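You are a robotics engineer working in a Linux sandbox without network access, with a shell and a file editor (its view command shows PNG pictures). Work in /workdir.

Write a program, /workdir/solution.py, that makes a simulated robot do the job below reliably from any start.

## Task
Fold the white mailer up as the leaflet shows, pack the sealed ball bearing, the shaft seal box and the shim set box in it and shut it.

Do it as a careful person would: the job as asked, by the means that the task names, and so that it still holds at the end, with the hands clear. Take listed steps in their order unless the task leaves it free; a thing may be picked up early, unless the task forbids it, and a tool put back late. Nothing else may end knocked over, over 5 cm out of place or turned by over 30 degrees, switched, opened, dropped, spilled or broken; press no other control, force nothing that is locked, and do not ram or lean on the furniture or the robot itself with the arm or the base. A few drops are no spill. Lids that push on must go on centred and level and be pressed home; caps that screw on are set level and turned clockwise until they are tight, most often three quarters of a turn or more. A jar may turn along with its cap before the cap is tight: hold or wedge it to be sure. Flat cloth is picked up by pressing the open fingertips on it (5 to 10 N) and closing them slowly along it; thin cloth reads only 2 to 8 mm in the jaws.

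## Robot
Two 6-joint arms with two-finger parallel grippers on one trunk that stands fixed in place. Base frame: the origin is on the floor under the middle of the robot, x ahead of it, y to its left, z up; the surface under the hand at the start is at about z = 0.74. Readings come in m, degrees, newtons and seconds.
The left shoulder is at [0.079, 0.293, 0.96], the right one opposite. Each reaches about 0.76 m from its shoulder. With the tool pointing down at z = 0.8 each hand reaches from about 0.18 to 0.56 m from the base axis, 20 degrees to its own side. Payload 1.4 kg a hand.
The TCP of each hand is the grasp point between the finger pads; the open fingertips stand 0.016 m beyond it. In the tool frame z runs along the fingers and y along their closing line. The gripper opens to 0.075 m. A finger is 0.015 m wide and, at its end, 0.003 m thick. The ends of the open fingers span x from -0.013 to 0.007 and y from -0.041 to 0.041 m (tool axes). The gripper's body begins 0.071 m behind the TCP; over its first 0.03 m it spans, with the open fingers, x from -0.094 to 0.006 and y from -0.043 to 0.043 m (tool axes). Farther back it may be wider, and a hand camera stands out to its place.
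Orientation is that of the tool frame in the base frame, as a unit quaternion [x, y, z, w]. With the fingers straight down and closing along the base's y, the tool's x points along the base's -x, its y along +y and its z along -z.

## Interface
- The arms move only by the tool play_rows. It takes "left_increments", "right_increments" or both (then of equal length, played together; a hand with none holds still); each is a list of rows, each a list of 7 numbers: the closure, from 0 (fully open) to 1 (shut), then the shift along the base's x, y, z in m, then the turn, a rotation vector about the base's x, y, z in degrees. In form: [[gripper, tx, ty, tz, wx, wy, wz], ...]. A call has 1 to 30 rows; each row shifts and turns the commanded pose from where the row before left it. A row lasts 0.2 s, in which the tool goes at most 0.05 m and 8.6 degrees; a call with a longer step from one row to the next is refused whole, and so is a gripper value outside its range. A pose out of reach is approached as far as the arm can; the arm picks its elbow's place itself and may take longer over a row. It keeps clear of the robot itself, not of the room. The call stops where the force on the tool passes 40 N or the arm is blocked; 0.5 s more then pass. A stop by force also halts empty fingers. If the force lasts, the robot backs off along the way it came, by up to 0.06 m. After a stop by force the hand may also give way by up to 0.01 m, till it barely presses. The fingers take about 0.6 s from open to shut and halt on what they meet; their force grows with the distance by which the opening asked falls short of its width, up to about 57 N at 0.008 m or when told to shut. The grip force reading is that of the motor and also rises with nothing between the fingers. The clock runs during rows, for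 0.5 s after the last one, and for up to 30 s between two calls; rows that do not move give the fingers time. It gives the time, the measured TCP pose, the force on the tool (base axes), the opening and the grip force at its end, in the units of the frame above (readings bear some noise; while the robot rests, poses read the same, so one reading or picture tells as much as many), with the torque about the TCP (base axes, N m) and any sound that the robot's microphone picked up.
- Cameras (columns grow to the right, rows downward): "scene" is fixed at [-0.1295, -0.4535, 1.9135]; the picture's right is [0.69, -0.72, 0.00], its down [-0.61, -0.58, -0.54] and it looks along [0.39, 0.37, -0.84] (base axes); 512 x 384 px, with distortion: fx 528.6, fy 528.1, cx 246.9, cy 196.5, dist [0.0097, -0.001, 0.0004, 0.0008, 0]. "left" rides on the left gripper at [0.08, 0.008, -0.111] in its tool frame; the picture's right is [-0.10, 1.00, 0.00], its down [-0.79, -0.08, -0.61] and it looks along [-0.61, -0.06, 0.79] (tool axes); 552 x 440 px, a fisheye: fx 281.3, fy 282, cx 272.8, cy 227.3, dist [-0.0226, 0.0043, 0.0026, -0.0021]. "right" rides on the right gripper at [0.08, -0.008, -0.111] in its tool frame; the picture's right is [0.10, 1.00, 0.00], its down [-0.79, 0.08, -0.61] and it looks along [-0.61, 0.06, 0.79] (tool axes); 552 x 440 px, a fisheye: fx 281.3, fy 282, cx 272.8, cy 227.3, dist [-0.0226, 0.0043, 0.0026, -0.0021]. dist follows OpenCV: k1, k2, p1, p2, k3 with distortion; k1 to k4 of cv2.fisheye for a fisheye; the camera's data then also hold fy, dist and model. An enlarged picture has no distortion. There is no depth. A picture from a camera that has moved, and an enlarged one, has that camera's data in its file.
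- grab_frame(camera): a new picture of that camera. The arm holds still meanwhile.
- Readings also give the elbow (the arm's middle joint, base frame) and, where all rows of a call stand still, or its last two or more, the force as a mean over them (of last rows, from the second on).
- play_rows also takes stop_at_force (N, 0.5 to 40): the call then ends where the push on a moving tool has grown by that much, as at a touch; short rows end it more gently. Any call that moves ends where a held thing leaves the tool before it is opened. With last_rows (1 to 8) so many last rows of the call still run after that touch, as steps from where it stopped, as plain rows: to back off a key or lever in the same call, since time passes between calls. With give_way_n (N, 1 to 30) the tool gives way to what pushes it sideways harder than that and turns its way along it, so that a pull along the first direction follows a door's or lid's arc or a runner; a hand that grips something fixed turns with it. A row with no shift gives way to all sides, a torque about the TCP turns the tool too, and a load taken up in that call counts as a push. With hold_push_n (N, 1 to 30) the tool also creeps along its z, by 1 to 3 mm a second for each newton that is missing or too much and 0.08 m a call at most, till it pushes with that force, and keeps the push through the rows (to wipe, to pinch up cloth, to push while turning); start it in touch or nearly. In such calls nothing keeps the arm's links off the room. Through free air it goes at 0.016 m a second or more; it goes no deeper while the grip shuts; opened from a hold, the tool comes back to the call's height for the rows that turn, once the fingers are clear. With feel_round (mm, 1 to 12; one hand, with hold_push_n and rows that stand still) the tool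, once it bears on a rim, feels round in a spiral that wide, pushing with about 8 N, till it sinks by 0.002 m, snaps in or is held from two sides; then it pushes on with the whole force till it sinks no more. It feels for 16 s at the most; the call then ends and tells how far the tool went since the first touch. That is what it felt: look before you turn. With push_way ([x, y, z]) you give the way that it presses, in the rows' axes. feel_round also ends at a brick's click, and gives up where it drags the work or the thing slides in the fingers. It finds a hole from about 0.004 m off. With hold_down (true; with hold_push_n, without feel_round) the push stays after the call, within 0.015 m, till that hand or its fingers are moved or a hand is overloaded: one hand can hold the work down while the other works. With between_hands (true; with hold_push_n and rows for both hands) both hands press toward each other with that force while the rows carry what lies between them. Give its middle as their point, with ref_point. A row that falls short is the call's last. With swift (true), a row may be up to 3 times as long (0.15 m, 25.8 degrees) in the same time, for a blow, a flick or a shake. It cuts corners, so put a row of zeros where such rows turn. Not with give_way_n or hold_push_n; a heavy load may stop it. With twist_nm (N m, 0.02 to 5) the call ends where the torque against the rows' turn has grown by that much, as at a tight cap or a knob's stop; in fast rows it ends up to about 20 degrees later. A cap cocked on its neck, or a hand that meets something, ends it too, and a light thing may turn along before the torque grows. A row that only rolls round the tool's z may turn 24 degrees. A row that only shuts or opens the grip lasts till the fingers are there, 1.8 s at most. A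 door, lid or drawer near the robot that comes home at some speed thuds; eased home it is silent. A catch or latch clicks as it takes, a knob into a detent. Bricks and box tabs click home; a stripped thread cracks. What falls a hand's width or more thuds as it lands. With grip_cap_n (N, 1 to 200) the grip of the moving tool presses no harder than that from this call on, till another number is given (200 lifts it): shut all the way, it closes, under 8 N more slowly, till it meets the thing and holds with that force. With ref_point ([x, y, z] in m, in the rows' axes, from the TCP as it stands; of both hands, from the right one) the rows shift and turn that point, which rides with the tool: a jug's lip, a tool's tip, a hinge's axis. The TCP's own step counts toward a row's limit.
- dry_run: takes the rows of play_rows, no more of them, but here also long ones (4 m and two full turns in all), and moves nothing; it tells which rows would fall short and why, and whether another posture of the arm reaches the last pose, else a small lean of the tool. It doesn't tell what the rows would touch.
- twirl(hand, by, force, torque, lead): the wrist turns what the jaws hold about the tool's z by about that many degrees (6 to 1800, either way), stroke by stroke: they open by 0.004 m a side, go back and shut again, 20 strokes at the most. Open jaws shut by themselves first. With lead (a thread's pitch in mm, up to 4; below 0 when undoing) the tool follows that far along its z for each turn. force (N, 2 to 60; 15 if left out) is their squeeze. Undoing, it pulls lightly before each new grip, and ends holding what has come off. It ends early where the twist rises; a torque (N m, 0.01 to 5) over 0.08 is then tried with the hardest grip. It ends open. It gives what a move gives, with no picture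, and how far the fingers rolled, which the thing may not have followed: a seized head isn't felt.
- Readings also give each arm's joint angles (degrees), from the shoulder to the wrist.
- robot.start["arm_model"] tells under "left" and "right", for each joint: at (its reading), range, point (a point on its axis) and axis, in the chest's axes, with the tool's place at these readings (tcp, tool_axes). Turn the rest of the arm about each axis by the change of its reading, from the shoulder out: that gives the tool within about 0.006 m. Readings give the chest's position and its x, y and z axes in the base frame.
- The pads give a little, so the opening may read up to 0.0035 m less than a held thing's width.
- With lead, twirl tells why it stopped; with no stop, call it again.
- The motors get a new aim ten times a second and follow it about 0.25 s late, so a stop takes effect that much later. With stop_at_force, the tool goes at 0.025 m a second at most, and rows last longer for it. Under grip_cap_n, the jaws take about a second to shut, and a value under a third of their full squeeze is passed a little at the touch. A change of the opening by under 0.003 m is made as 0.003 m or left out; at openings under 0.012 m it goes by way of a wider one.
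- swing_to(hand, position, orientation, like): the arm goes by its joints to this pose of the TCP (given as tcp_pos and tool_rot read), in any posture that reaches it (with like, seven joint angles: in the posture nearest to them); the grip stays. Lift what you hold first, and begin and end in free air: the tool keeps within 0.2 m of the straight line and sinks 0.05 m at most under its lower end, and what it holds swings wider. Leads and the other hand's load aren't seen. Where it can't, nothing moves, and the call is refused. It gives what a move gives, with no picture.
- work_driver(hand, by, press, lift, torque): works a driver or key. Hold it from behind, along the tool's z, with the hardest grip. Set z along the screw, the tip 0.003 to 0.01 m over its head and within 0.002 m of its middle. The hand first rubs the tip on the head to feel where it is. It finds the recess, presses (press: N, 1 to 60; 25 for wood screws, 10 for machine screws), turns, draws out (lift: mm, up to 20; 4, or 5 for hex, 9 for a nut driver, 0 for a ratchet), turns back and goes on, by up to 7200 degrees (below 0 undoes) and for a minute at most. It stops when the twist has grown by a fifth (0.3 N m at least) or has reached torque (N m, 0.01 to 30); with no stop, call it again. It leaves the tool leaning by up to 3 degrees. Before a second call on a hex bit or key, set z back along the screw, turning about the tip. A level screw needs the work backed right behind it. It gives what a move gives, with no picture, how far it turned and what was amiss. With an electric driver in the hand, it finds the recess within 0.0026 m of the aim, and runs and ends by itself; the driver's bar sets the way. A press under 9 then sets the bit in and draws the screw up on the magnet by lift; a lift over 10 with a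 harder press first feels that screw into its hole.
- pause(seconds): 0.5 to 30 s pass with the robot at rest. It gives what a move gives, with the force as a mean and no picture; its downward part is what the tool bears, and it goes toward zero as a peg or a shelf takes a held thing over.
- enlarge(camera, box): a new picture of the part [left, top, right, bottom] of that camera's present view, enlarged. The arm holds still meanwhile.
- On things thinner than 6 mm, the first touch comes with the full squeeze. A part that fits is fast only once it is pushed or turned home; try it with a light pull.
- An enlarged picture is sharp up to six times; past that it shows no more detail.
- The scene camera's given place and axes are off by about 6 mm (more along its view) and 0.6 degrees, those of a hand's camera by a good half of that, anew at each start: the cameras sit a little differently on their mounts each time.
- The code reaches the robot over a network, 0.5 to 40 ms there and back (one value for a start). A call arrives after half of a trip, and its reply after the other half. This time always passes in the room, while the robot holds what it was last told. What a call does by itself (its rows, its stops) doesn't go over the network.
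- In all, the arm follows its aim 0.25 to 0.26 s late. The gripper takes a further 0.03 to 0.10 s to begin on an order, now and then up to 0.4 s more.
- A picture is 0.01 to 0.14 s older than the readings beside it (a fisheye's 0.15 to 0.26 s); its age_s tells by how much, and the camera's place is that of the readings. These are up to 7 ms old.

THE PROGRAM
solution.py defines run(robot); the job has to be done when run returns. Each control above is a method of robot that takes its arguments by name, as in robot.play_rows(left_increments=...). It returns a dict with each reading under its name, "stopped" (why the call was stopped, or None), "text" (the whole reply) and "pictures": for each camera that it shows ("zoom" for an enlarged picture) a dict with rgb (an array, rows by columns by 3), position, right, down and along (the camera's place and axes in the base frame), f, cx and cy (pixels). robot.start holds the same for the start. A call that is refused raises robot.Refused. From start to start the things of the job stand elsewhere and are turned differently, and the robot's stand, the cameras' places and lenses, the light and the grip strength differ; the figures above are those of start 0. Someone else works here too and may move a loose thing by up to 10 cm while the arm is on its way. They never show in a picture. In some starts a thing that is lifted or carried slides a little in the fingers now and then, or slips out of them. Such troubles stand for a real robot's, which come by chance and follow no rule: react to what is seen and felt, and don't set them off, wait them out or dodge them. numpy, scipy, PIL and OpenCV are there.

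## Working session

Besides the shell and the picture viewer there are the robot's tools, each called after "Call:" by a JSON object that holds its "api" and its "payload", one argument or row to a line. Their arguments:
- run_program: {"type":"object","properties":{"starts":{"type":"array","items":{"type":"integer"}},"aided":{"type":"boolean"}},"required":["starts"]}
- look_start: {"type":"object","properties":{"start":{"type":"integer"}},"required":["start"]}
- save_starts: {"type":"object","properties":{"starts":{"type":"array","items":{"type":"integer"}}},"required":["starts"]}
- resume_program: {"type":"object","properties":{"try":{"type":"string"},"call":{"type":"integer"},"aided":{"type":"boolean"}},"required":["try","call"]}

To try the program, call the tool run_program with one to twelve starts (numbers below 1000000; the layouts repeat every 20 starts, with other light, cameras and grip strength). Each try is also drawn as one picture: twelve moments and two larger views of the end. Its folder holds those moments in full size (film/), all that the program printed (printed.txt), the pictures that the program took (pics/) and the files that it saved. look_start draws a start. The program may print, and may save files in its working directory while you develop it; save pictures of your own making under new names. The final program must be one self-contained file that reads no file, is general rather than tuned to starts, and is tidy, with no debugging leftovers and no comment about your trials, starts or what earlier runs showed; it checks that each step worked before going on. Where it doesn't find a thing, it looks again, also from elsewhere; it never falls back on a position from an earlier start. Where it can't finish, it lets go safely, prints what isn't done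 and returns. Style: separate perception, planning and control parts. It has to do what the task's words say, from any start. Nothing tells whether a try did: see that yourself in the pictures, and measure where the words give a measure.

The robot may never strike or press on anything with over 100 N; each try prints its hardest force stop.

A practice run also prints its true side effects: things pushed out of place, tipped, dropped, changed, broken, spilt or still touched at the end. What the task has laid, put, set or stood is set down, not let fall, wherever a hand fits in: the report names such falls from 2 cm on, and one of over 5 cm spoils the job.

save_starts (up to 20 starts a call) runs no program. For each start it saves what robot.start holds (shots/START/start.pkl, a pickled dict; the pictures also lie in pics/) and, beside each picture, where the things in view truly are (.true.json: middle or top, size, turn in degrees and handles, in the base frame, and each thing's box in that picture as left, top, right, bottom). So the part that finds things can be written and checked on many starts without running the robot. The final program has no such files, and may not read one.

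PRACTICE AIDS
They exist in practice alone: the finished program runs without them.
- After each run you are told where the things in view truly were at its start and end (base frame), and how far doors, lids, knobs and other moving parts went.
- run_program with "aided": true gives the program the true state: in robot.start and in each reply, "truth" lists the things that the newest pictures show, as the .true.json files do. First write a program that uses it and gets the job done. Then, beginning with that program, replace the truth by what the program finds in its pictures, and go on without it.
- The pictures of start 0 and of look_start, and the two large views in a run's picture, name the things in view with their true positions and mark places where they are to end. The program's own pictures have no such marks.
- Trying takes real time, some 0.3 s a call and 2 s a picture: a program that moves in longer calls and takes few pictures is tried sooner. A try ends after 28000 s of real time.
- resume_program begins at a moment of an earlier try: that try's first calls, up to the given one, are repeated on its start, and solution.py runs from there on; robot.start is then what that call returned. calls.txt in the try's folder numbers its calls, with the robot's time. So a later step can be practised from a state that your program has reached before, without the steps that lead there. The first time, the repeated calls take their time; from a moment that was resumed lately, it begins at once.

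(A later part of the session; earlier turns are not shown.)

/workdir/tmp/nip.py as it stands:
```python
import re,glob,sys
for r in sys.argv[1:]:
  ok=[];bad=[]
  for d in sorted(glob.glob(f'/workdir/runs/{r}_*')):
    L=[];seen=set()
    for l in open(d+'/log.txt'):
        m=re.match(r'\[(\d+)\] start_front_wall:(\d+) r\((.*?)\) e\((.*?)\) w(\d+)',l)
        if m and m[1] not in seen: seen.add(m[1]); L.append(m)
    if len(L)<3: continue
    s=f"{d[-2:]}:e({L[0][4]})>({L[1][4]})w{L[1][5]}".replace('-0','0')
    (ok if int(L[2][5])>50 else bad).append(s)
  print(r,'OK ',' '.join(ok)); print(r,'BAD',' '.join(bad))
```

Call:
{"api": "run_program", "payload": {
  "starts": [29,41,45,24,34,56,62,66],
  "aided": true
}}

```text
start 29: the program ran to its end; ended at 1039 s after 530 calls; force stops 0; side effects: none; picture: runs/072_start29/film.png
truly, at the start (base frame, m): white mailer middle [0.321, 0.035, 0.741], turned -93.0 degrees; sealed ball bearing middle [0.525, 0.222, 0.75], turned -56.0 degrees; white mailer inside top [0.325, 0.035, 0.743], turned -93.0 degrees; shaft seal box middle [0.441, -0.243, 0.749], turned -121.0 degrees; shim set box middle [0.575, -0.214, 0.748], turned -51.0 degrees; white mailer left outer wall middle [0.328, 0.165, 0.741], turned to 0.0 degrees (shut 90.0, open 0.0); white mailer right inner wall middle [0.31, -0.163, 0.741], turned to 0.0 degrees (shut 90.0, open 0.0); white mailer left wall top middle [0.33, 0.2, 0.741], turned to 0.0 degrees (shut 90.0, open 0.0); white mailer left front ear middle [0.236, 0.163, 0.741], turned to -0.0 degrees (shut 90.0, open 0.0); white mailer right wall top middle [0.312, -0.129, 0.741], turned to 0.0 degrees (shut 90.0, open 0.0); white mailer front wall middle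 [0.228, 0.04, 0.741], turned to 0.0 degrees (shut 90.0, open 0.0); white mailer left back ear middle [0.419, 0.153, 0.741], turned to 0.0 degrees (shut 90.0, open 0.0); white mailer right back ear middle [0.406, -0.092, 0.741], turned to 0.0 degrees (shut 90.0, open 0.0); white mailer back wall middle [0.414, 0.03, 0.741], turned to -0.0 degrees (shut 90.0, open 0.0); white mailer left inner wall middle [0.332, 0.234, 0.741], turned to 0.0 degrees (shut 90.0, open 0.0); white mailer right outer wall middle [0.314, -0.094, 0.741], turned to 0.0 degrees (shut 90.0, open 0.0)
truly, at the end (base frame, m): head bolt middle [0.345, 0.47, 0.769], turned 90.0 degrees; head bolt middle [0.395, 0.47, 0.769], turned 90.0 degrees; head bolt middle [0.445, 0.47, 0.769], turned 90.0 degrees; head bolt middle [0.495, 0.47, 0.769], turned 90.0 degrees; white mailer right wall top middle [0.354, -0.095, 0.804], turned to 90.8 degrees (shut 90.0, open 0.0); white mailer left wall top middle [0.37, 0.094, 0.804], turned to 94.2 degrees (shut 90.0, open 0.0); white mailer right outer wall middle [0.353, -0.099, 0.773], turned to 89.6 degrees (shut 90.0, open 0.0); white mailer left outer wall middle [0.37, 0.098, 0.773], turned to 89.6 degrees (shut 90.0, open 0.0); head bolt middle [0.545, 0.47, 0.769], turned 90.0 degrees; white mailer right inner wall middle [0.354, -0.092, 0.773], turned to 88.5 degrees (shut 90.0, open 0.0); white mailer left lid wing middle [0.369, 0.086, 0.779], turned to 89.0 degrees (shut 90.0, open 0.0); white mailer left inner wall middle [0.37, 0.09, 0.773], turned to 85.2 degrees (shut 90.0, open 0.0); twin-port head middle [0.37, 0.6, 0.762], turned -90.0 degrees; white mailer lid middle [0.362, -0.001, 0.802], turned to 91.0 degrees (shut 90.0, open 0.0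); white mailer front wall middle [0.3, 0.005, 0.773], turned to 89.2 degrees (shut 90.0, open 0.0); valve plate middle [0.525, 0.6, 0.749], turned -90.0 degrees
truly, parts that move: white mailer left outer wall turns from 90 (shut) to 0 (open) degrees: 0 at the start, -3.5 to 90.4 on the way, 89.6 at the end; white mailer right inner wall turns from 90 (shut) to 0 (open) degrees: 0 at the start, -1.6 to 100.3 on the way, 88.5 at the end; white mailer left wall top turns from 90 (shut) to 0 (open) degrees: 0 at the start, -0.2 to 94.7 on the way, 94.2 at the end; white mailer left front ear turns from 90 (shut) to 0 (open) degrees: -0 at the start, -28.7 to 152 on the way, 89.5 at the end; white mailer right wall top turns from 90 (shut) to 0 (open) degrees: 0 at the start, -0.2 to 99.6 on the way, 90.8 at the end; white mailer front wall turns from 90 (shut) to 0 (open) degrees: 0 at the start, 0 to 147.4 on the way, 89.2 at the end; white mailer left back ear turns from 90 (shut) to 0 (open) degrees: 0 at the start, -28.8 to 150.2 on the way, 89.6 at the end; white mailer right back ear turns from 90 (shut) to 0 (open) degrees: 0 at the start, -28.8 to 150.9 on the way, 89.6 at the end

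start 41: the program ran to its end; ended at 1058 s after 537 calls; force stops 0; side effects: none; picture: runs/072_start41/film.png
truly, at the start (base frame, m): white mailer middle [0.341, 0.045, 0.741], turned -57.0 degrees; sealed ball bearing middle [0.456, 0.328, 0.75], turned -172.0 degrees; white mailer inside top [0.345, 0.047, 0.743], turned -57.0 degrees; shaft seal box middle [0.394, -0.22, 0.749], turned -129.0 degrees; shim set box middle [0.561, -0.183, 0.748], turned 88.0 degrees; white mailer left outer wall middle [0.271, 0.154, 0.741], turned to 0.0 degrees (shut 90.0, open 0.0); white mailer left wall top middle [0.252, 0.184, 0.741], turned to 0.0 degrees (shut 90.0, open 0.0); white mailer left back ear middle [0.352, 0.198, 0.741], turned to 0.0 degrees (shut 90.0, open 0.0); white mailer back wall middle [0.419, 0.096, 0.741], turned to -0.0 degrees (shut 90.0, open 0.0); white mailer left front ear middle [0.198, 0.098, 0.741], turned to -0.0 degrees (shut 90.0, open 0.0); white mailer left inner wall middle [0.233, 0.212, 0.741], turned to 0.0 degrees (shut 90.0, open 0.0); white mailer front wall middle [0.263, -0.005, 0.741], turned to 0.0 degrees (shut 90.0, open 0.0); white mailer left lid wing middle [0.437, 0.239, 0.741], turned to 0.0 degrees (shut 90.0, open 0.0); white mailer lid middle [0.496, 0.146, 0.741], turned to -0.0 degrees (shut 90.0, open 0.0); white mailer right outer wall middle [0.412, -0.064, 0.741], turned to 0.0 degrees (shut 90.0, open 0.0); white mailer right back ear middle [0.485, -0.008, 0.741], turned to 0.0 degrees (shut 90.0, open 0.0)
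truly, at the end (base frame, m): head bolt middle [0.345, 0.52, 0.769], turned 90.0 degrees; head bolt middle [0.295, 0.52, 0.769], turned 90.0 degrees; head bolt middle [0.395, 0.52, 0.769], turned 90.0 degrees; white mailer right wall top middle [0.357, -0.099, 0.805], turned to 90.4 degrees (shut 90.0, open 0.0); white mailer left wall top middle [0.371, 0.09, 0.805], turned to 90.1 degrees (shut 90.0, open 0.0); white mailer right outer wall middle [0.357, -0.103, 0.773], turned to 89.6 degrees (shut 90.0, open 0.0); white mailer left outer wall middle [0.371, 0.094, 0.773], turned to 89.6 degrees (shut 90.0, open 0.0); white mailer right inner wall middle [0.357, -0.096, 0.773], turned to 89.0 degrees (shut 90.0, open 0.0); white mailer left lid wing middle [0.37, 0.083, 0.779], turned to 89.1 degrees (shut 90.0, open 0.0); white mailer left inner wall middle [0.37, 0.087, 0.773], turned to 89.3 degrees (shut 90.0, open 0.0); twin-port head middle [0.32, 0.65, 0.762], turned -90.0 degrees; white mailer lid middle [0.364, -0.005, 0.802], turned to 91.0 degrees (shut 90.0, open 0.0); white mailer front wall middle [0.302, 0.0, 0.773], turned to 89.2 degrees (shut 90.0, open 0.0); valve plate middle [0.475, 0.65, 0.749], turned -90.0 degrees; white mailer back wall middle [0.425, -0.009, 0.773], turned to 91.2 degrees (shut 90.0, open 0.0)
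truly, parts that move: white mailer left outer wall turns from 90 (shut) to 0 (open) degrees: 0 at the start, -5.5 to 90.4 on the way, 89.6 at the end; white mailer left wall top turns from 90 (shut) to 0 (open) degrees: 0 at the start, -0.2 to 91.2 on the way, 90.1 at the end; white mailer left back ear turns from 90 (shut) to 0 (open) degrees: 0 at the start, -28.3 to 151.5 on the way, 89.6 at the end; white mailer back wall turns from 90 (shut) to 0 (open) degrees: -0 at the start, -0 to 147.2 on the way, 91.2 at the end; white mailer left front ear turns from 90 (shut) to 0 (open) degrees: -0 at the start, -29.2 to 151.8 on the way, 89.5 at the end; white mailer left inner wall turns from 90 (shut) to 0 (open) degrees: 0 at the start, 0 to 110.5 on the way, 89.3 at the end; white mailer front wall turns from 90 (shut) to 0 (open) degrees: 0 at the start, 0 to 147.5 on the way, 89.2 at the end; white mailer left lid wing turns from 90 (shut) to 0 (open) degrees: 0 at the start, 0 to 146.2 on the way, 89.1 at the end

start 45: the program ran to its end; ended at 680 s after 370 calls; force stops 0; side effects: none; picture: runs/072_start45/film.png
truly, at the start (base frame, m): white mailer middle [0.351, -0.009, 0.741], turned -100.0 degrees; sealed ball bearing middle [0.501, 0.242, 0.75], turned 137.0 degrees; white mailer inside top [0.355, -0.01, 0.743], turned -100.0 degrees; shaft seal box middle [0.364, -0.31, 0.749], turned -55.0 degrees; shim set box middle [0.567, -0.254, 0.748], turned -25.0 degrees; white mailer right inner wall middle [0.315, -0.205, 0.741], turned to 0.0 degrees (shut 90.0, open 0.0); white mailer right wall top middle [0.322, -0.171, 0.741], turned to 0.0 degrees (shut 90.0, open 0.0); white mailer left outer wall middle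 [0.375, 0.119, 0.741], turned to 0.0 degrees (shut 90.0, open 0.0); white mailer left front ear middle [0.283, 0.128, 0.741], turned to -0.0 degrees (shut 90.0, open 0.0); white mailer right outer wall middle [0.328, -0.137, 0.741], turned to 0.0 degrees (shut 90.0, open 0.0); white mailer left wall top middle [0.381, 0.153, 0.741], turned to 0.0 degrees (shut 90.0, open 0.0); white mailer front wall middle [0.26, 0.008, 0.741], turned to 0.0 degrees (shut 90.0, open 0.0); white mailer right back ear middle [0.419, -0.146, 0.741], turned to 0.0 degrees (shut 90.0, open 0.0); white mailer left inner wall middle [0.387, 0.187, 0.741], turned to 0.0 degrees (shut 90.0, open 0.0); white mailer left back ear middle [0.464, 0.095, 0.741], turned to 0.0 degrees (shut 90.0, open 0.0); white mailer right front ear middle [0.239, -0.113, 0.741], turned to -0.0 degrees (shut 90.0, open 0.0)
truly, at the end (base frame, m): white mailer middle [0.386, 0.005, 0.741], turned -92.0 degrees; sealed ball bearing middle [0.501, 0.242, 0.75], turned 137.0 degrees; white mailer inside top [0.39, 0.005, 0.743], turned -92.0 degrees; shaft seal box middle [0.368, -0.314, 0.749], turned -91.0 degrees; white mailer right lid wing middle [0.491, -0.104, 0.846], turned to 39.1 degrees (shut 90.0, open 0.0); white mailer tuck flap middle [0.579, -0.002, 0.873], turned to 0.0 degrees (shut 90.0, open 0.0); white mailer lid middle [0.502, 0.001, 0.832], turned to -61.7 degrees (shut 90.0, open 0.0); white mailer left lid wing middle [0.507, 0.111, 0.833], turned to 0.0 degrees (shut 90.0, open 0.0); white mailer right wall top middle [0.382, -0.09, 0.804], turned to 90.8 degrees (shut 90.0, open 0.0); white mailer right outer wall middle [0.382, -0.093, 0.773], turned to 89.6 degrees (shut 90.0,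 open 0.0); white mailer left wall top middle [0.39, 0.101, 0.805], turned to 90.1 degrees (shut 90.0, open 0.0); white mailer right inner wall middle [0.382, -0.086, 0.773], turned to 88.5 degrees (shut 90.0, open 0.0); white mailer back wall middle [0.448, 0.003, 0.773], turned to 89.1 degrees (shut 90.0, open 0.0); white mailer left outer wall middle [0.39, 0.104, 0.773], turned to 89.6 degrees (shut 90.0, open 0.0); white mailer right front ear middle [0.348, -0.088, 0.772], turned to 89.5 degrees (shut 90.0, open 0.0); head bolt middle [0.445, 0.42, 0.769], turned 90.0 degrees
truly, parts that move: white mailer right inner wall turns from 90 (shut) to 0 (open) degrees: 0 at the start, 0 to 109.5 on the way, 88.5 at the end; white mailer right wall top turns from 90 (shut) to 0 (open) degrees: 0 at the start, -0.2 to 98.6 on the way, 90.8 at the end; white mailer left outer wall turns from 90 (shut) to 0 (open) degrees: 0 at the start, -5.2 to 90.4 on the way, 89.6 at the end; white mailer left front ear turns from 90 (shut) to 0 (open) degrees: -0 at the start, -32.6 to 152.2 on the way, 89.5 at the end; white mailer right outer wall turns from 90 (shut) to 0 (open) degrees: 0 at the start, -9.4 to 89.9 on the way, 89.6 at the end; white mailer left wall top turns from 90 (shut) to 0 (open) degrees: 0 at the start, -0.2 to 94.2 on the way, 90.1 at the end; white mailer front wall turns from 90 (shut) to 0 (open) degrees: 0 at the start, 0 to 148.2 on the way, 89.3 at the end; white mailer right back ear turns from 90 (shut) to 0 (open) degrees: 0 at the start, -26.9 to 151.7 on the way, 89.5 at the end
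TROUBLE the shim set box could not be picked up

start 24: the program ran to its end; ended at 1032 s after 536 calls; force stops 0; side effects: none; picture: runs/072_start24/film.png
truly, at the start (base frame, m): white mailer middle [0.335, 0.08, 0.741], turned -113.0 degrees; sealed ball bearing middle [0.525, 0.217, 0.75], turned 180.0 degrees; white mailer inside top [0.339, 0.078, 0.743], turned -113.0 degrees; shaft seal box middle [0.533, -0.231, 0.749], turned 131.0 degrees; shim set box middle [0.387, -0.243, 0.748], turned 66.0 degrees; white mailer left outer wall middle [0.386, 0.199, 0.741], turned to 0.0 degrees (shut 90.0, open 0.0); white mailer left wall top middle [0.399, 0.231, 0.741], turned to 0.0 degrees (shut 90.0, open 0.0); white mailer left front ear middle [0.298, 0.228, 0.741], turned to -0.0 degrees (shut 90.0, open 0.0); white mailer left back ear middle [0.467, 0.157, 0.741], turned to 0.0 degrees (shut 90.0, open 0.0); white mailer left inner wall middle [0.413, 0.263, 0.741], turned to 0.0 degrees (shut 90.0, open 0.0); white mailer front wall middle [0.25, 0.116, 0.741], turned to 0.0 degrees (shut 90.0, open 0.0); white mailer back wall middle [0.421, 0.043, 0.741], turned to -0.0 degrees (shut 90.0, open 0.0); white mailer left lid wing middle [0.549, 0.109, 0.741], turned to 0.0 degrees (shut 90.0, open 0.0); white mailer lid middle [0.505, 0.008, 0.741], turned to -0.0 degrees (shut 90.0, open 0.0); white mailer right outer wall middle [0.284, -0.04, 0.741], turned to 0.0 degrees (shut 90.0, open 0.0); white mailer right front ear middle [0.203, 0.003, 0.741], turned to -0.0 degrees (shut 90.0, open 0.0)
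truly, at the end (base frame, m): head bolt middle [0.295, 0.47, 0.769], turned 90.0 degrees; head bolt middle [0.345, 0.47, 0.769], turned 90.0 degrees; head bolt middle [0.395, 0.47, 0.769], turned 90.0 degrees; head bolt middle [0.445, 0.47, 0.769], turned 90.0 degrees; head bolt middle [0.495, 0.47, 0.769], turned 90.0 degrees; white mailer right wall top middle [0.354, -0.095, 0.804], turned to 91.7 degrees (shut 90.0, open 0.0); white mailer left wall top middle [0.373, 0.095, 0.804], turned to 94.7 degrees (shut 90.0, open 0.0); white mailer right outer wall middle [0.354, -0.098, 0.773], turned to 89.6 degrees (shut 90.0, open 0.0); white mailer left outer wall middle [0.373, 0.098, 0.773], turned to 89.6 degrees (shut 90.0, open 0.0); white mailer right lid wing middle [0.355, -0.087, 0.779], turned to 89.0 degrees (shut 90.0, open 0.0); white mailer right inner wall middle [0.355, -0.091, 0.773], turned to 87.6 degrees (shut 90.0, open 0.0); white mailer left lid wing middle [0.372, 0.087, 0.779], turned to 89.0 degrees (shut 90.0, open 0.0); white mailer left inner wall middle [0.372, 0.091, 0.773], turned to 84.6 degrees (shut 90.0, open 0.0); twin-port head middle [0.32, 0.6, 0.762], turned -90.0 degrees; valve plate middle [0.475, 0.6, 0.749], turned -90.0 degrees; white mailer lid middle [0.364, 0.0, 0.803], turned to 90.6 degrees (shut 90.0, open 0.0)
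truly, parts that move: white mailer left outer wall turns from 90 (shut) to 0 (open) degrees: 0 at the start, -2.9 to 90.3 on the way, 89.6 at the end; white mailer left wall top turns from 90 (shut) to 0 (open) degrees: 0 at the start, -0.2 to 98.1 on the way, 94.7 at the end; white mailer left front ear turns from 90 (shut) to 0 (open) degrees: -0 at the start, -28.2 to 152.3 on the way, 89.5 at the end; white mailer left back ear turns from 90 (shut) to 0 (open) degrees: 0 at the start, -32 to 150.8 on the way, 89.6 at the end; white mailer left inner wall turns from 90 (shut) to 0 (open) degrees: 0 at the start, 0 to 99.8 on the way, 84.6 at the end; white mailer front wall turns from 90 (shut) to 0 (open) degrees: 0 at the start, 0 to 147.2 on the way, 89.2 at the end; white mailer back wall turns from 90 (shut) to 0 (open) degrees: -0 at the start, -0 to 148.4 on the way, 91.2 at the end; white mailer left lid wing turns from 90 (shut) to 0 (open) degrees: 0 at the start, 0 to 146.1 on the way, 89 at the end

start 34: the program ran to its end; ended at 605 s after 344 calls; force stops 0; side effects: none; picture: runs/072_start34/film.png
truly, at the start (base frame, m): white mailer middle [0.28, -0.091, 0.741], turned -120.0 degrees; sealed ball bearing middle [0.501, 0.244, 0.75], turned -80.0 degrees; white mailer inside top [0.283, -0.093, 0.743], turned -120.0 degrees; shaft seal box middle [0.474, -0.355, 0.749], turned 36.0 degrees; shim set box middle [0.283, -0.357, 0.748], turned -31.0 degrees; white mailer left front ear middle [0.261, 0.061, 0.741], turned to -0.0 degrees (shut 90.0, open 0.0); white mailer left outer wall middle [0.345, 0.022, 0.741], turned to 0.0 degrees (shut 90.0, open 0.0); white mailer left wall top middle [0.362, 0.052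, 0.741], turned to 0.0 degrees (shut 90.0, open 0.0); white mailer front wall middle [0.2, -0.045, 0.741], turned to 0.0 degrees (shut 90.0, open 0.0); white mailer left inner wall middle [0.379, 0.082, 0.741], turned to 0.0 degrees (shut 90.0, open 0.0); white mailer left back ear middle [0.42, -0.03, 0.741], turned to 0.0 degrees (shut 90.0, open 0.0); white mailer right back ear middle [0.299, -0.243, 0.741], turned to 0.0 degrees (shut 90.0, open 0.0); white mailer back wall middle [0.361, -0.137, 0.741], turned to -0.0 degrees (shut 90.0, open 0.0); white mailer right lid wing middle [0.386, -0.279, 0.741], turned to 0.0 degrees (shut 90.0, open 0.0); white mailer right wall top middle [0.198, -0.234, 0.741], turned to 0.0 degrees (shut 90.0, open 0.0); white mailer right outer wall middle [0.215, -0.204, 0.741], turned to 0.0 degrees (shut 90.0, open 0.0)
truly, at the end (base frame, m): white mailer middle [0.382, 0.002, 0.741], turned -90.0 degrees; sealed ball bearing middle [0.501, 0.244, 0.75], turned -80.0 degrees; white mailer inside top [0.386, 0.002, 0.743], turned -90.0 degrees; shaft seal box middle [0.474, -0.355, 0.749], turned 36.0 degrees; shim set box middle [0.211, -0.303, 0.748], turned -30.0 degrees; head bolt middle [0.495, 0.42, 0.769], turned 90.0 degrees; head bolt middle [0.445, 0.42, 0.769], turned 90.0 degrees; head bolt middle [0.395, 0.42, 0.769], turned 90.0 degrees; head bolt middle [0.345, 0.42, 0.769], turned 90.0 degrees; white mailer left lid wing middle [0.5, 0.112, 0.831], turned to 0.2 degrees (shut 90.0, open 0.0); head bolt middle [0.295, 0.42, 0.769], turned 90.0 degrees; white mailer right lid wing middle [0.493, -0.103, 0.845], turned to 41.0 degrees (shut 90.0, open 0.0); valve plate middle [0.475, 0.55, 0.749], turned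 -90.0 degrees; white mailer left wall top middle [0.382, 0.097, 0.804], turned to 91.4 degrees (shut 90.0, open 0.0); white mailer left back ear middle [0.417, 0.097, 0.772], turned to 89.5 degrees (shut 90.0, open 0.0); white mailer right wall top middle [0.382, -0.093, 0.804], turned to 91.6 degrees (shut 90.0, open 0.0)
truly, parts that move: white mailer left front ear turns from 90 (shut) to 0 (open) degrees: -0 at the start, -29 to 152.6 on the way, 89.5 at the end; white mailer left outer wall turns from 90 (shut) to 0 (open) degrees: 0 at the start, -7.7 to 90.4 on the way, 89.6 at the end; white mailer left wall top turns from 90 (shut) to 0 (open) degrees: 0 at the start, -0.2 to 98.1 on the way, 91.4 at the end; white mailer front wall turns from 90 (shut) to 0 (open) degrees: 0 at the start, 0 to 147.4 on the way, 89.2 at the end; white mailer left inner wall turns from 90 (shut) to 0 (open) degrees: 0 at the start, 0 to 99.7 on the way, 87.9 at the end; white mailer left back ear turns from 90 (shut) to 0 (open) degrees: 0 at the start, -32.2 to 150.6 on the way, 89.5 at the end; white mailer right back ear turns from 90 (shut) to 0 (open) degrees: 0 at the start, -35.9 to 151.7 on the way, 89.5 at the end; white mailer back wall turns from 90 (shut) to 0 (open) degrees: -0 at the start, -0 to 148.8 on the way, 89 at the end
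TROUBLE the shim set box is nowhere to be seen

start 56: the program ran to its end; ended at 1087 s after 554 calls; force stops 1, the hardest at 40 N; side effects: none; picture: runs/072_start56/film.png
truly, at the start (base frame, m): white mailer middle [0.253, -0.181, 0.741], turned -74.0 degrees; sealed ball bearing middle [0.459, 0.16, 0.75], turned -1.0 degrees; white mailer inside top [0.257, -0.18, 0.743], turned -74.0 degrees; shaft seal box middle [0.543, -0.379, 0.749], turned -149.0 degrees; shim set box middle [0.453, -0.371, 0.748], turned -111.0 degrees; white mailer left back ear middle [0.307, -0.038, 0.741], turned to 0.0 degrees (shut 90.0, open 0.0); white mailer left outer wall middle [0.217, -0.056, 0.741], turned to 0.0 degrees (shut 90.0, open 0.0); white mailer left wall top middle [0.208, -0.023, 0.741], turned to 0.0 degrees (shut 90.0, open 0.0); white mailer left inner wall middle [0.198, 0.01, 0.741], turned to 0.0 degrees (shut 90.0, open 0.0); white mailer back wall middle [0.343, -0.155, 0.741], turned to -0.0 degrees (shut 90.0, open 0.0); white mailer left lid wing middle [0.401, -0.024, 0.741], turned to 0.0 degrees (shut 90.0, open 0.0); white mailer left front ear middle [0.131, -0.089, 0.741], turned to -0.0 degrees (shut 90.0, open 0.0); white mailer lid middle [0.43, -0.13, 0.741], turned to -0.0 degrees (shut 90.0, open 0.0); white mailer front wall middle [0.164, -0.207, 0.741], turned to 0.0 degrees (shut 90.0, open 0.0); white mailer right front ear middle [0.199, -0.324, 0.741], turned to -0.0 degrees (shut 90.0, open 0.0); white mailer right back ear middle [0.375, -0.273, 0.741], turned to 0.0 degrees (shut 90.0, open 0.0)
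truly, at the end (base frame, m): head bolt middle [0.295, 0.37, 0.769], turned 90.0 degrees; head bolt middle [0.345, 0.37, 0.769], turned 90.0 degrees; head bolt middle [0.395, 0.37, 0.769], turned 90.0 degrees; head bolt middle [0.445, 0.37, 0.769], turned 90.0 degrees; twin-port head middle [0.32, 0.5, 0.762], turned -90.0 degrees; white mailer right wall top middle [0.345, -0.1, 0.805], turned to 89.9 degrees (shut 90.0, open 0.0); white mailer left wall top middle [0.359, 0.09, 0.804], turned to 94.1 degrees (shut 90.0, open 0.0); white mailer right outer wall middle [0.345, -0.103, 0.773], turned to 89.6 degrees (shut 90.0, open 0.0); valve plate middle [0.475, 0.5, 0.749], turned -90.0 degrees; white mailer right inner wall middle [0.345, -0.096, 0.774], turned to 89.4 degrees (shut 90.0, open 0.0); white mailer left outer wall middle [0.36, 0.094, 0.773], turned to 89.6 degrees (shut 90.0, open 0.0); white mailer left lid wing middle [0.359, 0.083, 0.779], turned to 89.0 degrees (shut 90.0, open 0.0); white mailer left inner wall middle [0.359, 0.087, 0.773], turned to 85.2 degrees (shut 90.0, open 0.0); white mailer lid middle [0.352, -0.005, 0.802], turned to 91.0 degrees (shut 90.0, open 0.0); white mailer front wall middle [0.29, 0.0, 0.773], turned to 89.2 degrees (shut 90.0, open 0.0); white mailer back wall middle [0.413, -0.009, 0.773], turned to 91.2 degrees (shut 90.0, open 0.0)
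truly, parts that move: white mailer left back ear turns from 90 (shut) to 0 (open) degrees: 0 at the start, -32 to 151.3 on the way, 89.6 at the end; white mailer left outer wall turns from 90 (shut) to 0 (open) degrees: 0 at the start, -0.6 to 90.5 on the way, 89.6 at the end; white mailer left wall top turns from 90 (shut) to 0 (open) degrees: 0 at the start, -0.2 to 98.3 on the way, 94.1 at the end; white mailer left inner wall turns from 90 (shut) to 0 (open) degrees: 0 at the start, -1.5 to 104.6 on the way, 85.2 at the end; white mailer back wall turns from 90 (shut) to 0 (open) degrees: -0 at the start, -0 to 148 on the way, 91.2 at the end; white mailer left lid wing turns from 90 (shut) to 0 (open) degrees: 0 at the start, 0 to 145.2 on the way, 89 at the end; white mailer left front ear turns from 90 (shut) to 0 (open) degrees: -0 at the start, -37.7 to 151.6 on the way, 89.5 at the end; white mailer lid turns from 90 (shut) to 0 (open) degrees: -0 at the start, -105.1 to 91 on the way, 91 at the end

start 62: the program ran to its end; ended at 1078 s after 566 calls; force stops 0; side effects: none; picture: runs/072_start62/film.png
truly, at the start (base frame, m): white mailer middle [0.293, 0.004, 0.741], turned -80.0 degrees; sealed ball bearing middle [0.493, 0.26, 0.75], turned 142.0 degrees; white mailer inside top [0.297, 0.005, 0.743], turned -80.0 degrees; shaft seal box middle [0.572, -0.191, 0.749], turned -109.0 degrees; shim set box middle [0.426, -0.263, 0.748], turned -108.0 degrees; white mailer left back ear middle [0.361, 0.141, 0.741], turned to 0.0 degrees (shut 90.0, open 0.0); white mailer left outer wall middle [0.269, 0.132, 0.741], turned to 0.0 degrees (shut 90.0, open 0.0); white mailer left wall top middle [0.263, 0.166,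 0.741], turned to 0.0 degrees (shut 90.0, open 0.0); white mailer back wall middle [0.384, 0.021, 0.741], turned to -0.0 degrees (shut 90.0, open 0.0); white mailer right wall top middle [0.323, -0.158, 0.741], turned to 0.0 degrees (shut 90.0, open 0.0); white mailer right inner wall middle [0.329, -0.192, 0.741], turned to 0.0 degrees (shut 90.0, open 0.0); white mailer right outer wall middle [0.316, -0.124, 0.741], turned to 0.0 degrees (shut 90.0, open 0.0); white mailer left inner wall middle [0.257, 0.2, 0.741], turned to 0.0 degrees (shut 90.0, open 0.0); white mailer right front ear middle [0.225, -0.133, 0.741], turned to -0.0 degrees (shut 90.0, open 0.0); white mailer left front ear middle [0.181, 0.108, 0.741], turned to -0.0 degrees (shut 90.0, open 0.0); white mailer left lid wing middle [0.455, 0.146, 0.741], turned to 0.0 degrees (shut 90.0, open 0.0)
truly, at the end (base frame, m): head bolt middle [0.345, 0.47, 0.769], turned 90.0 degrees; head bolt middle [0.295, 0.47, 0.769], turned 90.0 degrees; head bolt middle [0.395, 0.47, 0.769], turned 90.0 degrees; head bolt middle [0.445, 0.47, 0.769], turned 90.0 degrees; head bolt middle [0.495, 0.47, 0.769], turned 90.0 degrees; white mailer right wall top middle [0.36, -0.095, 0.804], turned to 91.7 degrees (shut 90.0, open 0.0); white mailer left wall top middle [0.374, 0.095, 0.804], turned to 93.7 degrees (shut 90.0, open 0.0); white mailer right outer wall middle [0.359, -0.098, 0.773], turned to 89.6 degrees (shut 90.0, open 0.0); white mailer left outer wall middle [0.374, 0.098, 0.773], turned to 89.6 degrees (shut 90.0, open 0.0); white mailer right inner wall middle [0.36, -0.091, 0.773], turned to 87.7 degrees (shut 90.0, open 0.0); white mailer left lid wing middle [0.374, 0.087, 0.779], turned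 to 89.0 degrees (shut 90.0, open 0.0); white mailer left inner wall middle [0.374, 0.091, 0.773], turned to 85.6 degrees (shut 90.0, open 0.0); twin-port head middle [0.32, 0.6, 0.762], turned -90.0 degrees; valve plate middle [0.475, 0.6, 0.749], turned -90.0 degrees; white mailer lid middle [0.367, 0.0, 0.802], turned to 91.0 degrees (shut 90.0, open 0.0); white mailer front wall middle [0.305, 0.005, 0.773], turned to 89.2 degrees (shut 90.0, open 0.0)
truly, parts that move: white mailer left back ear turns from 90 (shut) to 0 (open) degrees: 0 at the start, -28.9 to 148.5 on the way, 89.6 at the end; white mailer left outer wall turns from 90 (shut) to 0 (open) degrees: 0 at the start, -3.6 to 90.7 on the way, 89.6 at the end; white mailer left wall top turns from 90 (shut) to 0 (open) degrees: 0 at the start, -0.2 to 94.8 on the way, 93.7 at the end; white mailer back wall turns from 90 (shut) to 0 (open) degrees: -0 at the start, -0 to 147.3 on the way, 91.2 at the end; white mailer right wall top turns from 90 (shut) to 0 (open) degrees: 0 at the start, -0.2 to 99.6 on the way, 91.7 at the end; white mailer right inner wall turns from 90 (shut) to 0 (open) degrees: 0 at the start, -0.7 to 102.2 on the way, 87.7 at the end; white mailer right outer wall turns from 90 (shut) to 0 (open) degrees: 0 at the start, -6.4 to 90.4 on the way, 89.6 at the end; white mailer left inner wall turns from 90 (shut) to 0 (open) degrees: 0 at the start, 0 to 105.7 on the way, 85.6 at the end

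start 66: the program ran to its end; ended at 980 s after 503 calls; force stops 0; side effects: none; picture: runs/072_start66/film.png
truly, at the start (base frame, m): white mailer middle [0.361, -0.029, 0.741], turned -75.0 degrees; sealed ball bearing middle [0.508, 0.228, 0.75], turned -120.0 degrees; white mailer inside top [0.364, -0.028, 0.743], turned -75.0 degrees; shaft seal box middle [0.62, -0.307, 0.749], turned -147.0 degrees; shim set box middle [0.408, -0.376, 0.748], turned 144.0 degrees; white mailer left front ear middle [0.241, 0.066, 0.741], turned to -0.0 degrees (shut 90.0, open 0.0); white mailer left outer wall middle [0.328, 0.096, 0.741], turned to 0.0 degrees (shut 90.0, open 0.0); white mailer right front ear middle [0.303, -0.171, 0.741], turned to -0.0 degrees (shut 90.0, open 0.0); white mailer left wall top middle [0.319, 0.13, 0.741], turned to 0.0 degrees (shut 90.0, open 0.0); white mailer right inner wall middle [0.411, -0.222, 0.741], turned to 0.0 degrees (shut 90.0, open 0.0); white mailer right wall top middle [0.402, -0.189, 0.741], turned to 0.0 degrees (shut 90.0, open 0.0); white mailer left inner wall middle [0.31, 0.163, 0.741], turned to 0.0 degrees (shut 90.0, open 0.0); white mailer front wall middle [0.271, -0.053, 0.741], turned to 0.0 degrees (shut 90.0, open 0.0); white mailer right outer wall middle [0.393, -0.155, 0.741], turned to 0.0 degrees (shut 90.0, open 0.0); white mailer left back ear middle [0.418, 0.112, 0.741], turned to 0.0 degrees (shut 90.0, open 0.0); white mailer back wall middle [0.451, -0.006, 0.741], turned to -0.0 degrees (shut 90.0, open 0.0)
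truly, at the end (base frame, m): head bolt middle [0.345, 0.37, 0.769], turned 90.0 degrees; head bolt middle [0.395, 0.37, 0.769], turned 90.0 degrees; head bolt middle [0.445, 0.37, 0.769], turned 90.0 degrees; twin-port head middle [0.37, 0.5, 0.762], turned -90.0 degrees; white mailer right wall top middle [0.357, -0.098, 0.804], turned to 91.8 degrees (shut 90.0, open 0.0); white mailer left wall top middle [0.371, 0.092, 0.805], turned to 89.5 degrees (shut 90.0, open 0.0); white mailer right outer wall middle [0.357, -0.102, 0.773], turned to 89.6 degrees (shut 90.0, open 0.0); white mailer right inner wall middle [0.357, -0.094, 0.773], turned to 87.5 degrees (shut 90.0, open 0.0); white mailer left outer wall middle [0.371, 0.095, 0.773], turned to 89.6 degrees (shut 90.0, open 0.0); white mailer left inner wall middle [0.37, 0.088, 0.774], turned to 89.8 degrees (shut 90.0, open 0.0); white mailer left lid wing middle [0.37, 0.084, 0.779], turned to 89.1 degrees (shut 90.0, open 0.0); valve plate middle [0.525, 0.5, 0.749], turned -90.0 degrees; white mailer lid middle [0.364, -0.003, 0.802], turned to 91.0 degrees (shut 90.0, open 0.0); white mailer front wall middle [0.302, 0.001, 0.773], turned to 89.2 degrees (shut 90.0, open 0.0); white mailer tuck flap middle [0.305, 0.001, 0.772], turned to 88.6 degrees (shut 90.0, open 0.0); white mailer back wall middle [0.425, -0.008, 0.773], turned to 91.2 degrees (shut 90.0, open 0.0)
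truly, parts that move: white mailer left front ear turns from 90 (shut) to 0 (open) degrees: -0 at the start, -27.9 to 152.1 on the way, 89.5 at the end; white mailer left outer wall turns from 90 (shut) to 0 (open) degrees: 0 at the start, -6.1 to 90.3 on the way, 89.6 at the end; white mailer right front ear turns from 90 (shut) to 0 (open) degrees: -0 at the start, -27.9 to 151.9 on the way, 89.5 at the end; white mailer left wall top turns from 90 (shut) to 0 (open) degrees: 0 at the start, -0.1 to 92.6 on the way, 89.5 at the end; white mailer right inner wall turns from 90 (shut) to 0 (open) degrees: 0 at the start, -1.2 to 101.1 on the way, 87.5 at the end; white mailer right wall top turns from 90 (shut) to 0 (open) degrees: 0 at the start, -0.2 to 98.6 on the way, 91.8 at the end; white mailer left inner wall turns from 90 (shut) to 0 (open) degrees: 0 at the start, 0 to 110.7 on the way, 89.8 at the end; white mailer front wall turns from 90 (shut) to 0 (open) degrees: 0 at the start, 0 to 147.2 on the way, 89.2 at the end
```

```bash
cd /workdir; python3 tmp/lock.py 072; python3 tmp/nip.py 072; for s in 45 34; do echo; echo S$s; grep -E '^(==|  SIGHT)' runs/072_start$s/log.txt | cut -c1-130; done
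```

```text
072_24l max98 home:80/100 z11 w8.8!
072_24r max98 home:81/100 z11 w9.4!
072_29l max93 home:80/100 z11 w9.5!
072_29r max100 home:80/100 z16 w9.3 | z37 w9.6g5! >9 w9.5g4 83
072_34l max98 home:80/100 z8 w9.6!
072_34r max98 home:81/100 z12 w9.6!
072_41l max90 home:70/110 z15 w9.0 | z38 w11.8g6 >10 w8.5g52 70 | z36 w9.5g2 >12 w9.7g4 80 | z38 w8.8g56 >31 w8.8g55 80 | z36 w9.7g3 >7 w9.7g3 81!
072_41r max98 home:80/100 z13 w9.5!
072_45l max94 home:75/105 z13 w9.3 | z37 w9.0g25 >4 w10.1g0 82!
072_45r max99 home:69/110 z16 w10.2 | z39 w10.0g1 >14 w9.5g2 80 | z35 w9.5g3 >9 w9.5g4 80!
072_56l max98 home:78/103 z14 w9.5 | z38 w9.5g4 >9 w9.5g4 82!
072_56r max99 home:73/107 z13 w9.1 | z38 w12.9g1 >11 w8.7g23 82!
072_62l max94 home:75/106 z13 w9.2 | z35 w9.5g5 >11 w9.5g5 81!
072_62r max100 home:78/102 z14 w9.5 | z36 w9.5g4 >10 w9.5g5 81!
072_66l max92 home:71/109 z12 w9.3 | z36 w9.3g6 >11 w9.6g7 81!
072_66r max99 home:80/100 z13 w9.0 | z37 w13.0g0! >9 w10.7g0 83
072 OK  24:e(1,-2,0)>(0,-3,0)w65 34:e(1,0,-1)>(1,0,0)w67 41:e(2,-1,2)>(1,-1,0)w66 45:e(2,4,1)>(2,3,1)w68 56:e(0,-2,1)>(0,-3,1)w65 62:e(0,2,1)>(1,1,-1)w66 66:e(0,1,0)>(1,-1,0)w65
072 BAD 29:e(2,0,1)>(2,0,1)w67

S45
  SIGHT[24] learn yellow 0.88 [ 557. -248.] -24 truth [ 567. -254.  748.] -25.0
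  SIGHT[24] learn purple 0.90 [ 358. -306.] 36 truth [ 364. -310.  749.] -55.0
  SIGHT[24] learn blue 1.00 [490. 244.] 0 truth [501. 242. 750.] 137.0
== find the blank: call 25 t=39 box=351,-9,0,y-10,t0 ez=0
  SIGHT[29] close_in purple 0.88 [ 357. -305.] -53 truth [ 364. -310.  749.] -55.0
  SIGHT[31] close_in purple 0.87 [ 357. -305.] -54 truth [ 364. -310.  749.] -55.0
  SIGHT[38] make_room purple 0.87 [ 360. -306.] -54 truth [ 367. -310.  749.] -55.0
  SIGHT[42] close_in purple 0.89 [ 360. -304.] -54 truth [ 367. -310.  749.] -55.0
  SIGHT[44] close_in purple 0.87 [ 360. -304.] -54 truth [ 367. -310.  749.] -55.0
  SIGHT[54] make_room purple 0.89 [ 362. -311.] -90 truth [ 368. -314.  749.] -91.0
== lay it out: call 68 t=107 box=339,-2,1,y-2,t0 ez=0
== fold the back wall: call 117 t=192 BW=75 LBE=-12 L=-103 RBE=-12 RLW=40 box=334,-5,0,y-6,t0 ez=28
== move it on: call 127 t=207 BW=71 LBE=-12 L=-103 RBE=-12 RLW=41 box=377,-5,1,y-2,t0 ez=26
== fold the front wall: call 158 t=268 BW=71 FW=86 LBE=-12 LFE=-13 L=-56 RBE=-12 RFE=-13 RLW=41 box=378,-5,1,y-2,t0 ez=26
== fold the right ears: call 187 t=327 BW=70 FW=86 LBE=-12 LFE=-13 L=-65 RBE=83 RFE=83 RLW=42 box=379,-5,1,y-2,t0 ez=26
== fold the left ears: call 215 t=387 BW=70 FW=86 LBE=84 LFE=84 L=-62 RBE=83 RFE=83 RLW=42 box=380,-3,1,y-2,t0 ez=37
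== fold the left wall: call 268 t=490 BW=88 FW=88 LBE=90 LFE=90 LIW=89 LOW=90 LWT=90 L=-62 RBE=83 RFE=83 RLW=42 box=382,-4,0,y-2,t
== fold the right wall: call 315 t=585 BW=89 FW=89 LBE=90 LFE=90 LIW=89 LOW=90 LWT=90 L=-62 RBE=90 RFE=90 RIW=88 RLW=39 ROW=90 RWT
  SIGHT[321] close_in yellow 0.89 [ 563. -250.] -25 truth [ 567. -254.  748.] -25.0
  SIGHT[323] close_in yellow 0.90 [ 578. -166.] -28 truth [ 585. -168.  748.] -28.0
  SIGHT[328] close_in yellow 0.00 truth [ 585. -168.  748.] -28.0
  SIGHT[330] <genexpr> yellow 0.89 [ 578. -163.] -28 truth [ 585. -168.  748.] -28.0
  SIGHT[335] close_in yellow 0.00 truth [ 585. -168.  748.] -28.0
  SIGHT[337] <genexpr> yellow 0.89 [ 578. -163.] -28 truth [ 585. -168.  748.] -28.0
  SIGHT[342] close_in yellow 0.00 truth [ 585. -168.  748.] -28.0
  SIGHT[344] <genexpr> yellow 0.87 [ 578. -163.] -28 truth [ 585. -168.  748.] -28.0
  SIGHT[349] close_in yellow 0.00 truth [ 585. -168.  748.] -28.0
  SIGHT[351] <genexpr> yellow 0.86 [ 578. -163.] -28 truth [ 585. -168.  748.] -28.0
  SIGHT[356] close_in yellow 0.00 truth [ 585. -168.  748.] -28.0
  SIGHT[358] <genexpr> yellow 0.91 [ 578. -163.] -27 truth [ 585. -168.  748.] -28.0
  SIGHT[363] close_in yellow 0.00 truth [ 585. -168.  748.] -28.0
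  SIGHT[365] <genexpr> yellow 0.89 [ 578. -163.] -27 truth [ 585. -168.  748.] -28.0
  SIGHT[370] close_in yellow 0.00 truth [ 585. -168.  748.] -28.0
== TROUBLE the shim set box could not be picked up

S34
  SIGHT[24] learn yellow 0.87 [ 279. -353.] -31 truth [ 283. -357.  748.] -31.0
  SIGHT[24] learn purple 0.90 [ 467. -354.] 36 truth [ 474. -355.  749.] 36.0
  SIGHT[24] learn blue 1.00 [493. 241.] 0 truth [501. 244. 750.] -80.0
== find the blank: call 25 t=39 box=280,-91,0,y-30,t0 ez=0
== lay it out: call 49 t=78 box=330,-4,1,y0,t0 ez=0
== fold the back wall: call 99 t=163 BW=78 LBE=-15 L=-55 RBE=-17 RLW=40 box=327,-7,0,y-3,t0 ez=28
== move it on: call 110 t=180 BW=72 LBE=-15 L=-55 RBE=-15 RLW=41 box=375,-4,1,y-2,t0 ez=26
== fold the front wall: call 141 t=241 BW=72 FW=85 LBE=-15 LFE=-12 L=-58 RBE=-15 RFE=-12 RLW=41 box=376,-4,1,y-1,t0 ez=26
== fold the right ears: call 172 t=303 BW=71 FW=86 LBE=-15 LFE=-12 L=-67 RBE=83 RFE=83 RLW=43 box=378,-4,1,y0,t0 ez=26
== fold the left ears: call 205 t=367 BW=72 FW=86 LBE=83 LFE=84 L=-64 RBE=83 RFE=83 RLW=43 box=377,-3,1,y0,t0 ez=37
== fold the left wall: call 255 t=459 BW=88 FW=88 LBE=90 LFE=90 LIW=88 LOW=90 LWT=92 L=-64 RBE=83 RFE=83 RLW=43 box=381,-3,0,y0,t0
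== fold the right wall: call 313 t=565 BW=89 FW=89 LBE=90 LFE=90 LIW=88 LOW=90 LWT=91 L=-63 RBE=90 RFE=90 RIW=88 RLW=41 ROW=90 RWT
  SIGHT[316] close_in yellow 0.91 [ 231. -321.] -30 truth [ 211. -303.  748.] -30.0
  SIGHT[322] close_in yellow 0.82 [ 206. -302.] -30 truth [ 211. -303.  748.] -30.0
  SIGHT[329] close_in yellow 0.57 [ 211. -305.] -30 truth [ 211. -303.  748.] -30.0
  SIGHT[331] <genexpr> yellow 0.00 truth [ 211. -303.  748.] -30.0
  SIGHT[332] <genexpr> yellow 0.00 truth [ 211. -303.  748.] -30.0
  SIGHT[334] <genexpr> yellow 0.00 truth [ 211. -303.  748.] -30.0
  SIGHT[335] <genexpr> yellow 0.00 truth [ 211. -303.  748.] -30.0
  SIGHT[337] <genexpr> yellow 0.72 [ 204. -301.] -30 truth [ 211. -303.  748.] -30.0
  SIGHT[338] <genexpr> yellow 0.00 truth [ 211. -303.  748.] -30.0
  SIGHT[340] <genexpr> yellow 0.00 truth [ 211. -303.  748.] -30.0
  SIGHT[341] <genexpr> yellow 0.00 truth [ 211. -303.  748.] -30.0
  SIGHT[343] <genexpr> yellow 0.00 truth [ 211. -303.  748.] -30.0
  SIGHT[344] <genexpr> yellow 0.00 truth [ 211. -303.  748.] -30.0
== TROUBLE the shim set box is nowhere to be seen
```

```bash
cd /workdir && sed -n '/-- pack the shim/,$p' runs/072_start45/log.txt | cut -c1-200 | head -40
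```

```text
-- pack the shim set box
[317] travel r(192,-251,62) e(1,-1,1) w75 box=386,5,0,y-2,t0 ez=31 REACH {'right': (0.117, [12, 79, 27, 84, 84, -115])}
  SIGHT[321] close_in yellow 0.89 [ 563. -250.] -25 truth [ 567. -254.  748.] -25.0
[322] close_in:129 r(189,-254,27) e(-4,-1,-3) w75 
  SIGHT[323] close_in yellow 0.90 [ 578. -166.] -28 truth [ 585. -168.  748.] -28.0
[324] travel r(205,-165,62) e(-0,4,1) w75  REACH {'right': (0.087, [18, 78, 27, 84, 79, -115])}
  SIGHT[328] close_in yellow 0.00 truth [ 585. -168.  748.] -28.0
[329] travel l(43,239,190) e(1,-3,0) w75 r(61,-258,190) e(0,-0,-0) w75 
  SIGHT[330] <genexpr> yellow 0.89 [ 578. -163.] -28 truth [ 585. -168.  748.] -28.0
[331] travel r(205,-164,61) e(-0,2,0) w75  REACH {'right': (0.087, [18, 78, 27, 84, 79, -115])}
  SIGHT[335] close_in yellow 0.00 truth [ 585. -168.  748.] -28.0
[336] travel l(43,239,190) e(1,-3,0) w75 r(61,-258,191) e(0,-0,1) w75 
  SIGHT[337] <genexpr> yellow 0.89 [ 578. -163.] -28 truth [ 585. -168.  748.] -28.0
[338] travel r(206,-164,63) e(1,1,2) w75  REACH {'right': (0.087, [18, 78, 27, 84, 79, -115])}
  SIGHT[342] close_in yellow 0.00 truth [ 585. -168.  748.] -28.0
[343] travel l(43,240,190) e(1,-3,0) w75 r(61,-257,190) e(1,0,-0) w75 
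  SIGHT[344] <genexpr> yellow 0.87 [ 578. -163.] -28 truth [ 585. -168.  748.] -28.0
[345] travel r(205,-163,62) e(0,2,1) w75  REACH {'right': (0.084, [18, 78, 27, 84, 79, -115])}
  SIGHT[349] close_in yellow 0.00 truth [ 585. -168.  748.] -28.0
[350] travel l(44,240,190) e(1,-3,0) w75 r(61,-257,189) e(0,0,-1) w75 
  SIGHT[351] <genexpr> yellow 0.86 [ 578. -163.] -28 truth [ 585. -168.  748.] -28.0
[352] travel r(207,-164,63) e(1,1,2) w75  REACH {'right': (0.087, [18, 78, 27, 84, 79, -115])}
  SIGHT[356] close_in yellow 0.00 truth [ 585. -168.  748.] -28.0
[357] travel l(44,240,190) e(1,-3,0) w75 r(62,-258,190) e(2,-0,0) w75 
  SIGHT[358] <genexpr> yellow 0.91 [ 578. -163.] -27 truth [ 585. -168.  748.] -28.0
[359] travel r(206,-163,63) e(1,2,2) w75  REACH {'right': (0.09, [18, 78, 27, 84, 79, -115])}
  SIGHT[363] close_in yellow 0.00 truth [ 585. -168.  748.] -28.0
[364] travel l(44,240,190) e(1,-3,0) w75 r(61,-258,188) e(1,-0,-2) w75 
  SIGHT[365] <genexpr> yellow 0.89 [ 578. -163.] -27 truth [ 585. -168.  748.] -28.0
[366] travel r(206,-162,63) e(1,3,2) w75  REACH {'right': (0.09, [18, 78, 27, 84, 79, -115])}
  SIGHT[370] close_in yellow 0.00 truth [ 585. -168.  748.] -28.0
== TROUBLE the shim set box could not be picked up
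```

```bash
cd /workdir && cat pics.py; python3 pics.py 072_start45 323,328,330 3 1 && cp tmp/a.png tmp/b.png; python3 pics.py 072_start34 316,322,329,337 4 .8; sed -n '/-- pack the shim/,$p' runs/072_start34/log.txt | cut -c1-260 | head -16
```

```text
"""python3 pics.py run call,call,... [cols] [scale] [crop]: montage of the pictures at these call numbers"""
import sys,glob,pickle,dev,cv2
run=sorted(glob.glob(f'/workdir/runs/{sys.argv[1].strip("-")}*'))[-1]; st,log=pickle.load(open(run+'/log.pkl','rb')); n0=st.get('n0',0); ims=[]
for i in sys.argv[2].split(','):
    k=int(i)-1-n0
    while log[k][0]!='pic': k+=1
    im=log[k][2]['rgb'].copy()
    if len(sys.argv)>5: x0,y0,x1,y1=map(int,sys.argv[5].split(',')); im=im[y0:y1,x0:x1].copy()
    cv2.putText(im,f'{k+1+n0} {log[k][1][0]}',(4,18),0,.6,(255,255,0),2); ims.append(im)
dev.montage(ims,int(sys.argv[3]) if len(sys.argv)>3 else 3,'/workdir/tmp/a.png',float(sys.argv[4]) if len(sys.argv)>4 else 1)
-- pack the shim set box
[315] travel r(-99,-356,62) e(-0,-1,1) w75 box=382,2,0,y0,t0 ez=31 REACH {'right': (0.122, [13, 20, 140, 35, 90, -114])}
  SIGHT[316] close_in yellow 0.91 [ 231. -321.] -30 truth [ 211. -303.  748.] -30.0
  NOTE 317 ["right hand out of reach, approached as far as the arm can: row 10 (row 10: the arm would meet the robot's body; short by 0.007 m and 0.0 degrees)"] []
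  NOTE 318 ["right hand out of reach, approached as far as the arm can: row 1 (row 1: the arm would meet the robot's body; short by 0.021 m and 0.0 degrees)"] []
[318] travel r(-147,-325,116) e(-1,1,30) w75  REACH {'right': (0.096, [20, 10, 153, 29, 86, -114])}
[318] travel r(-147,-325,116) e(-1,1,30) w75 
  NOTE 320 ["right hand out of reach, approached as far as the arm can: row 7 (row 7: the arm would meet the robot's body; short by 0.012 m and 0.0 degrees)"] []
[320] travel r(-150,-328,119) e(-4,-1,12) w75 
  SIGHT[322] close_in yellow 0.82 [ 206. -302.] -30 truth [ 211. -303.  748.] -30.0
  NOTE 323 ["right hand out of reach, approached as far as the arm can: row 6 (row 6: the arm would meet the robot's body; short by 0.006 m and 0.0 degrees)"] []
  NOTE 324 ["right hand out of reach, approached as far as the arm can: row 1 (row 1: the arm would meet the robot's body; short by 0.021 m and 0.0 degrees)"] []
[324] travel r(-174,-306,136) e(-2,1,29) w75  REACH {'right': (0.08, [24, 5, 159, 27, 83, -114])}
[324] travel r(-174,-306,136) e(-2,1,29) w75 
  NOTE 326 ["right hand out of reach, approached as far as the arm can: row 5 (row 5: the arm would meet the robot's body; short by 0.008 m and 0.0 degrees)"] []
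  NOTE 327 ["right hand out of reach, approached as far as the arm can: row 1 (row 1: the arm would meet the robot's body; short by 0.022 m and 0.0 degrees)"] []
```

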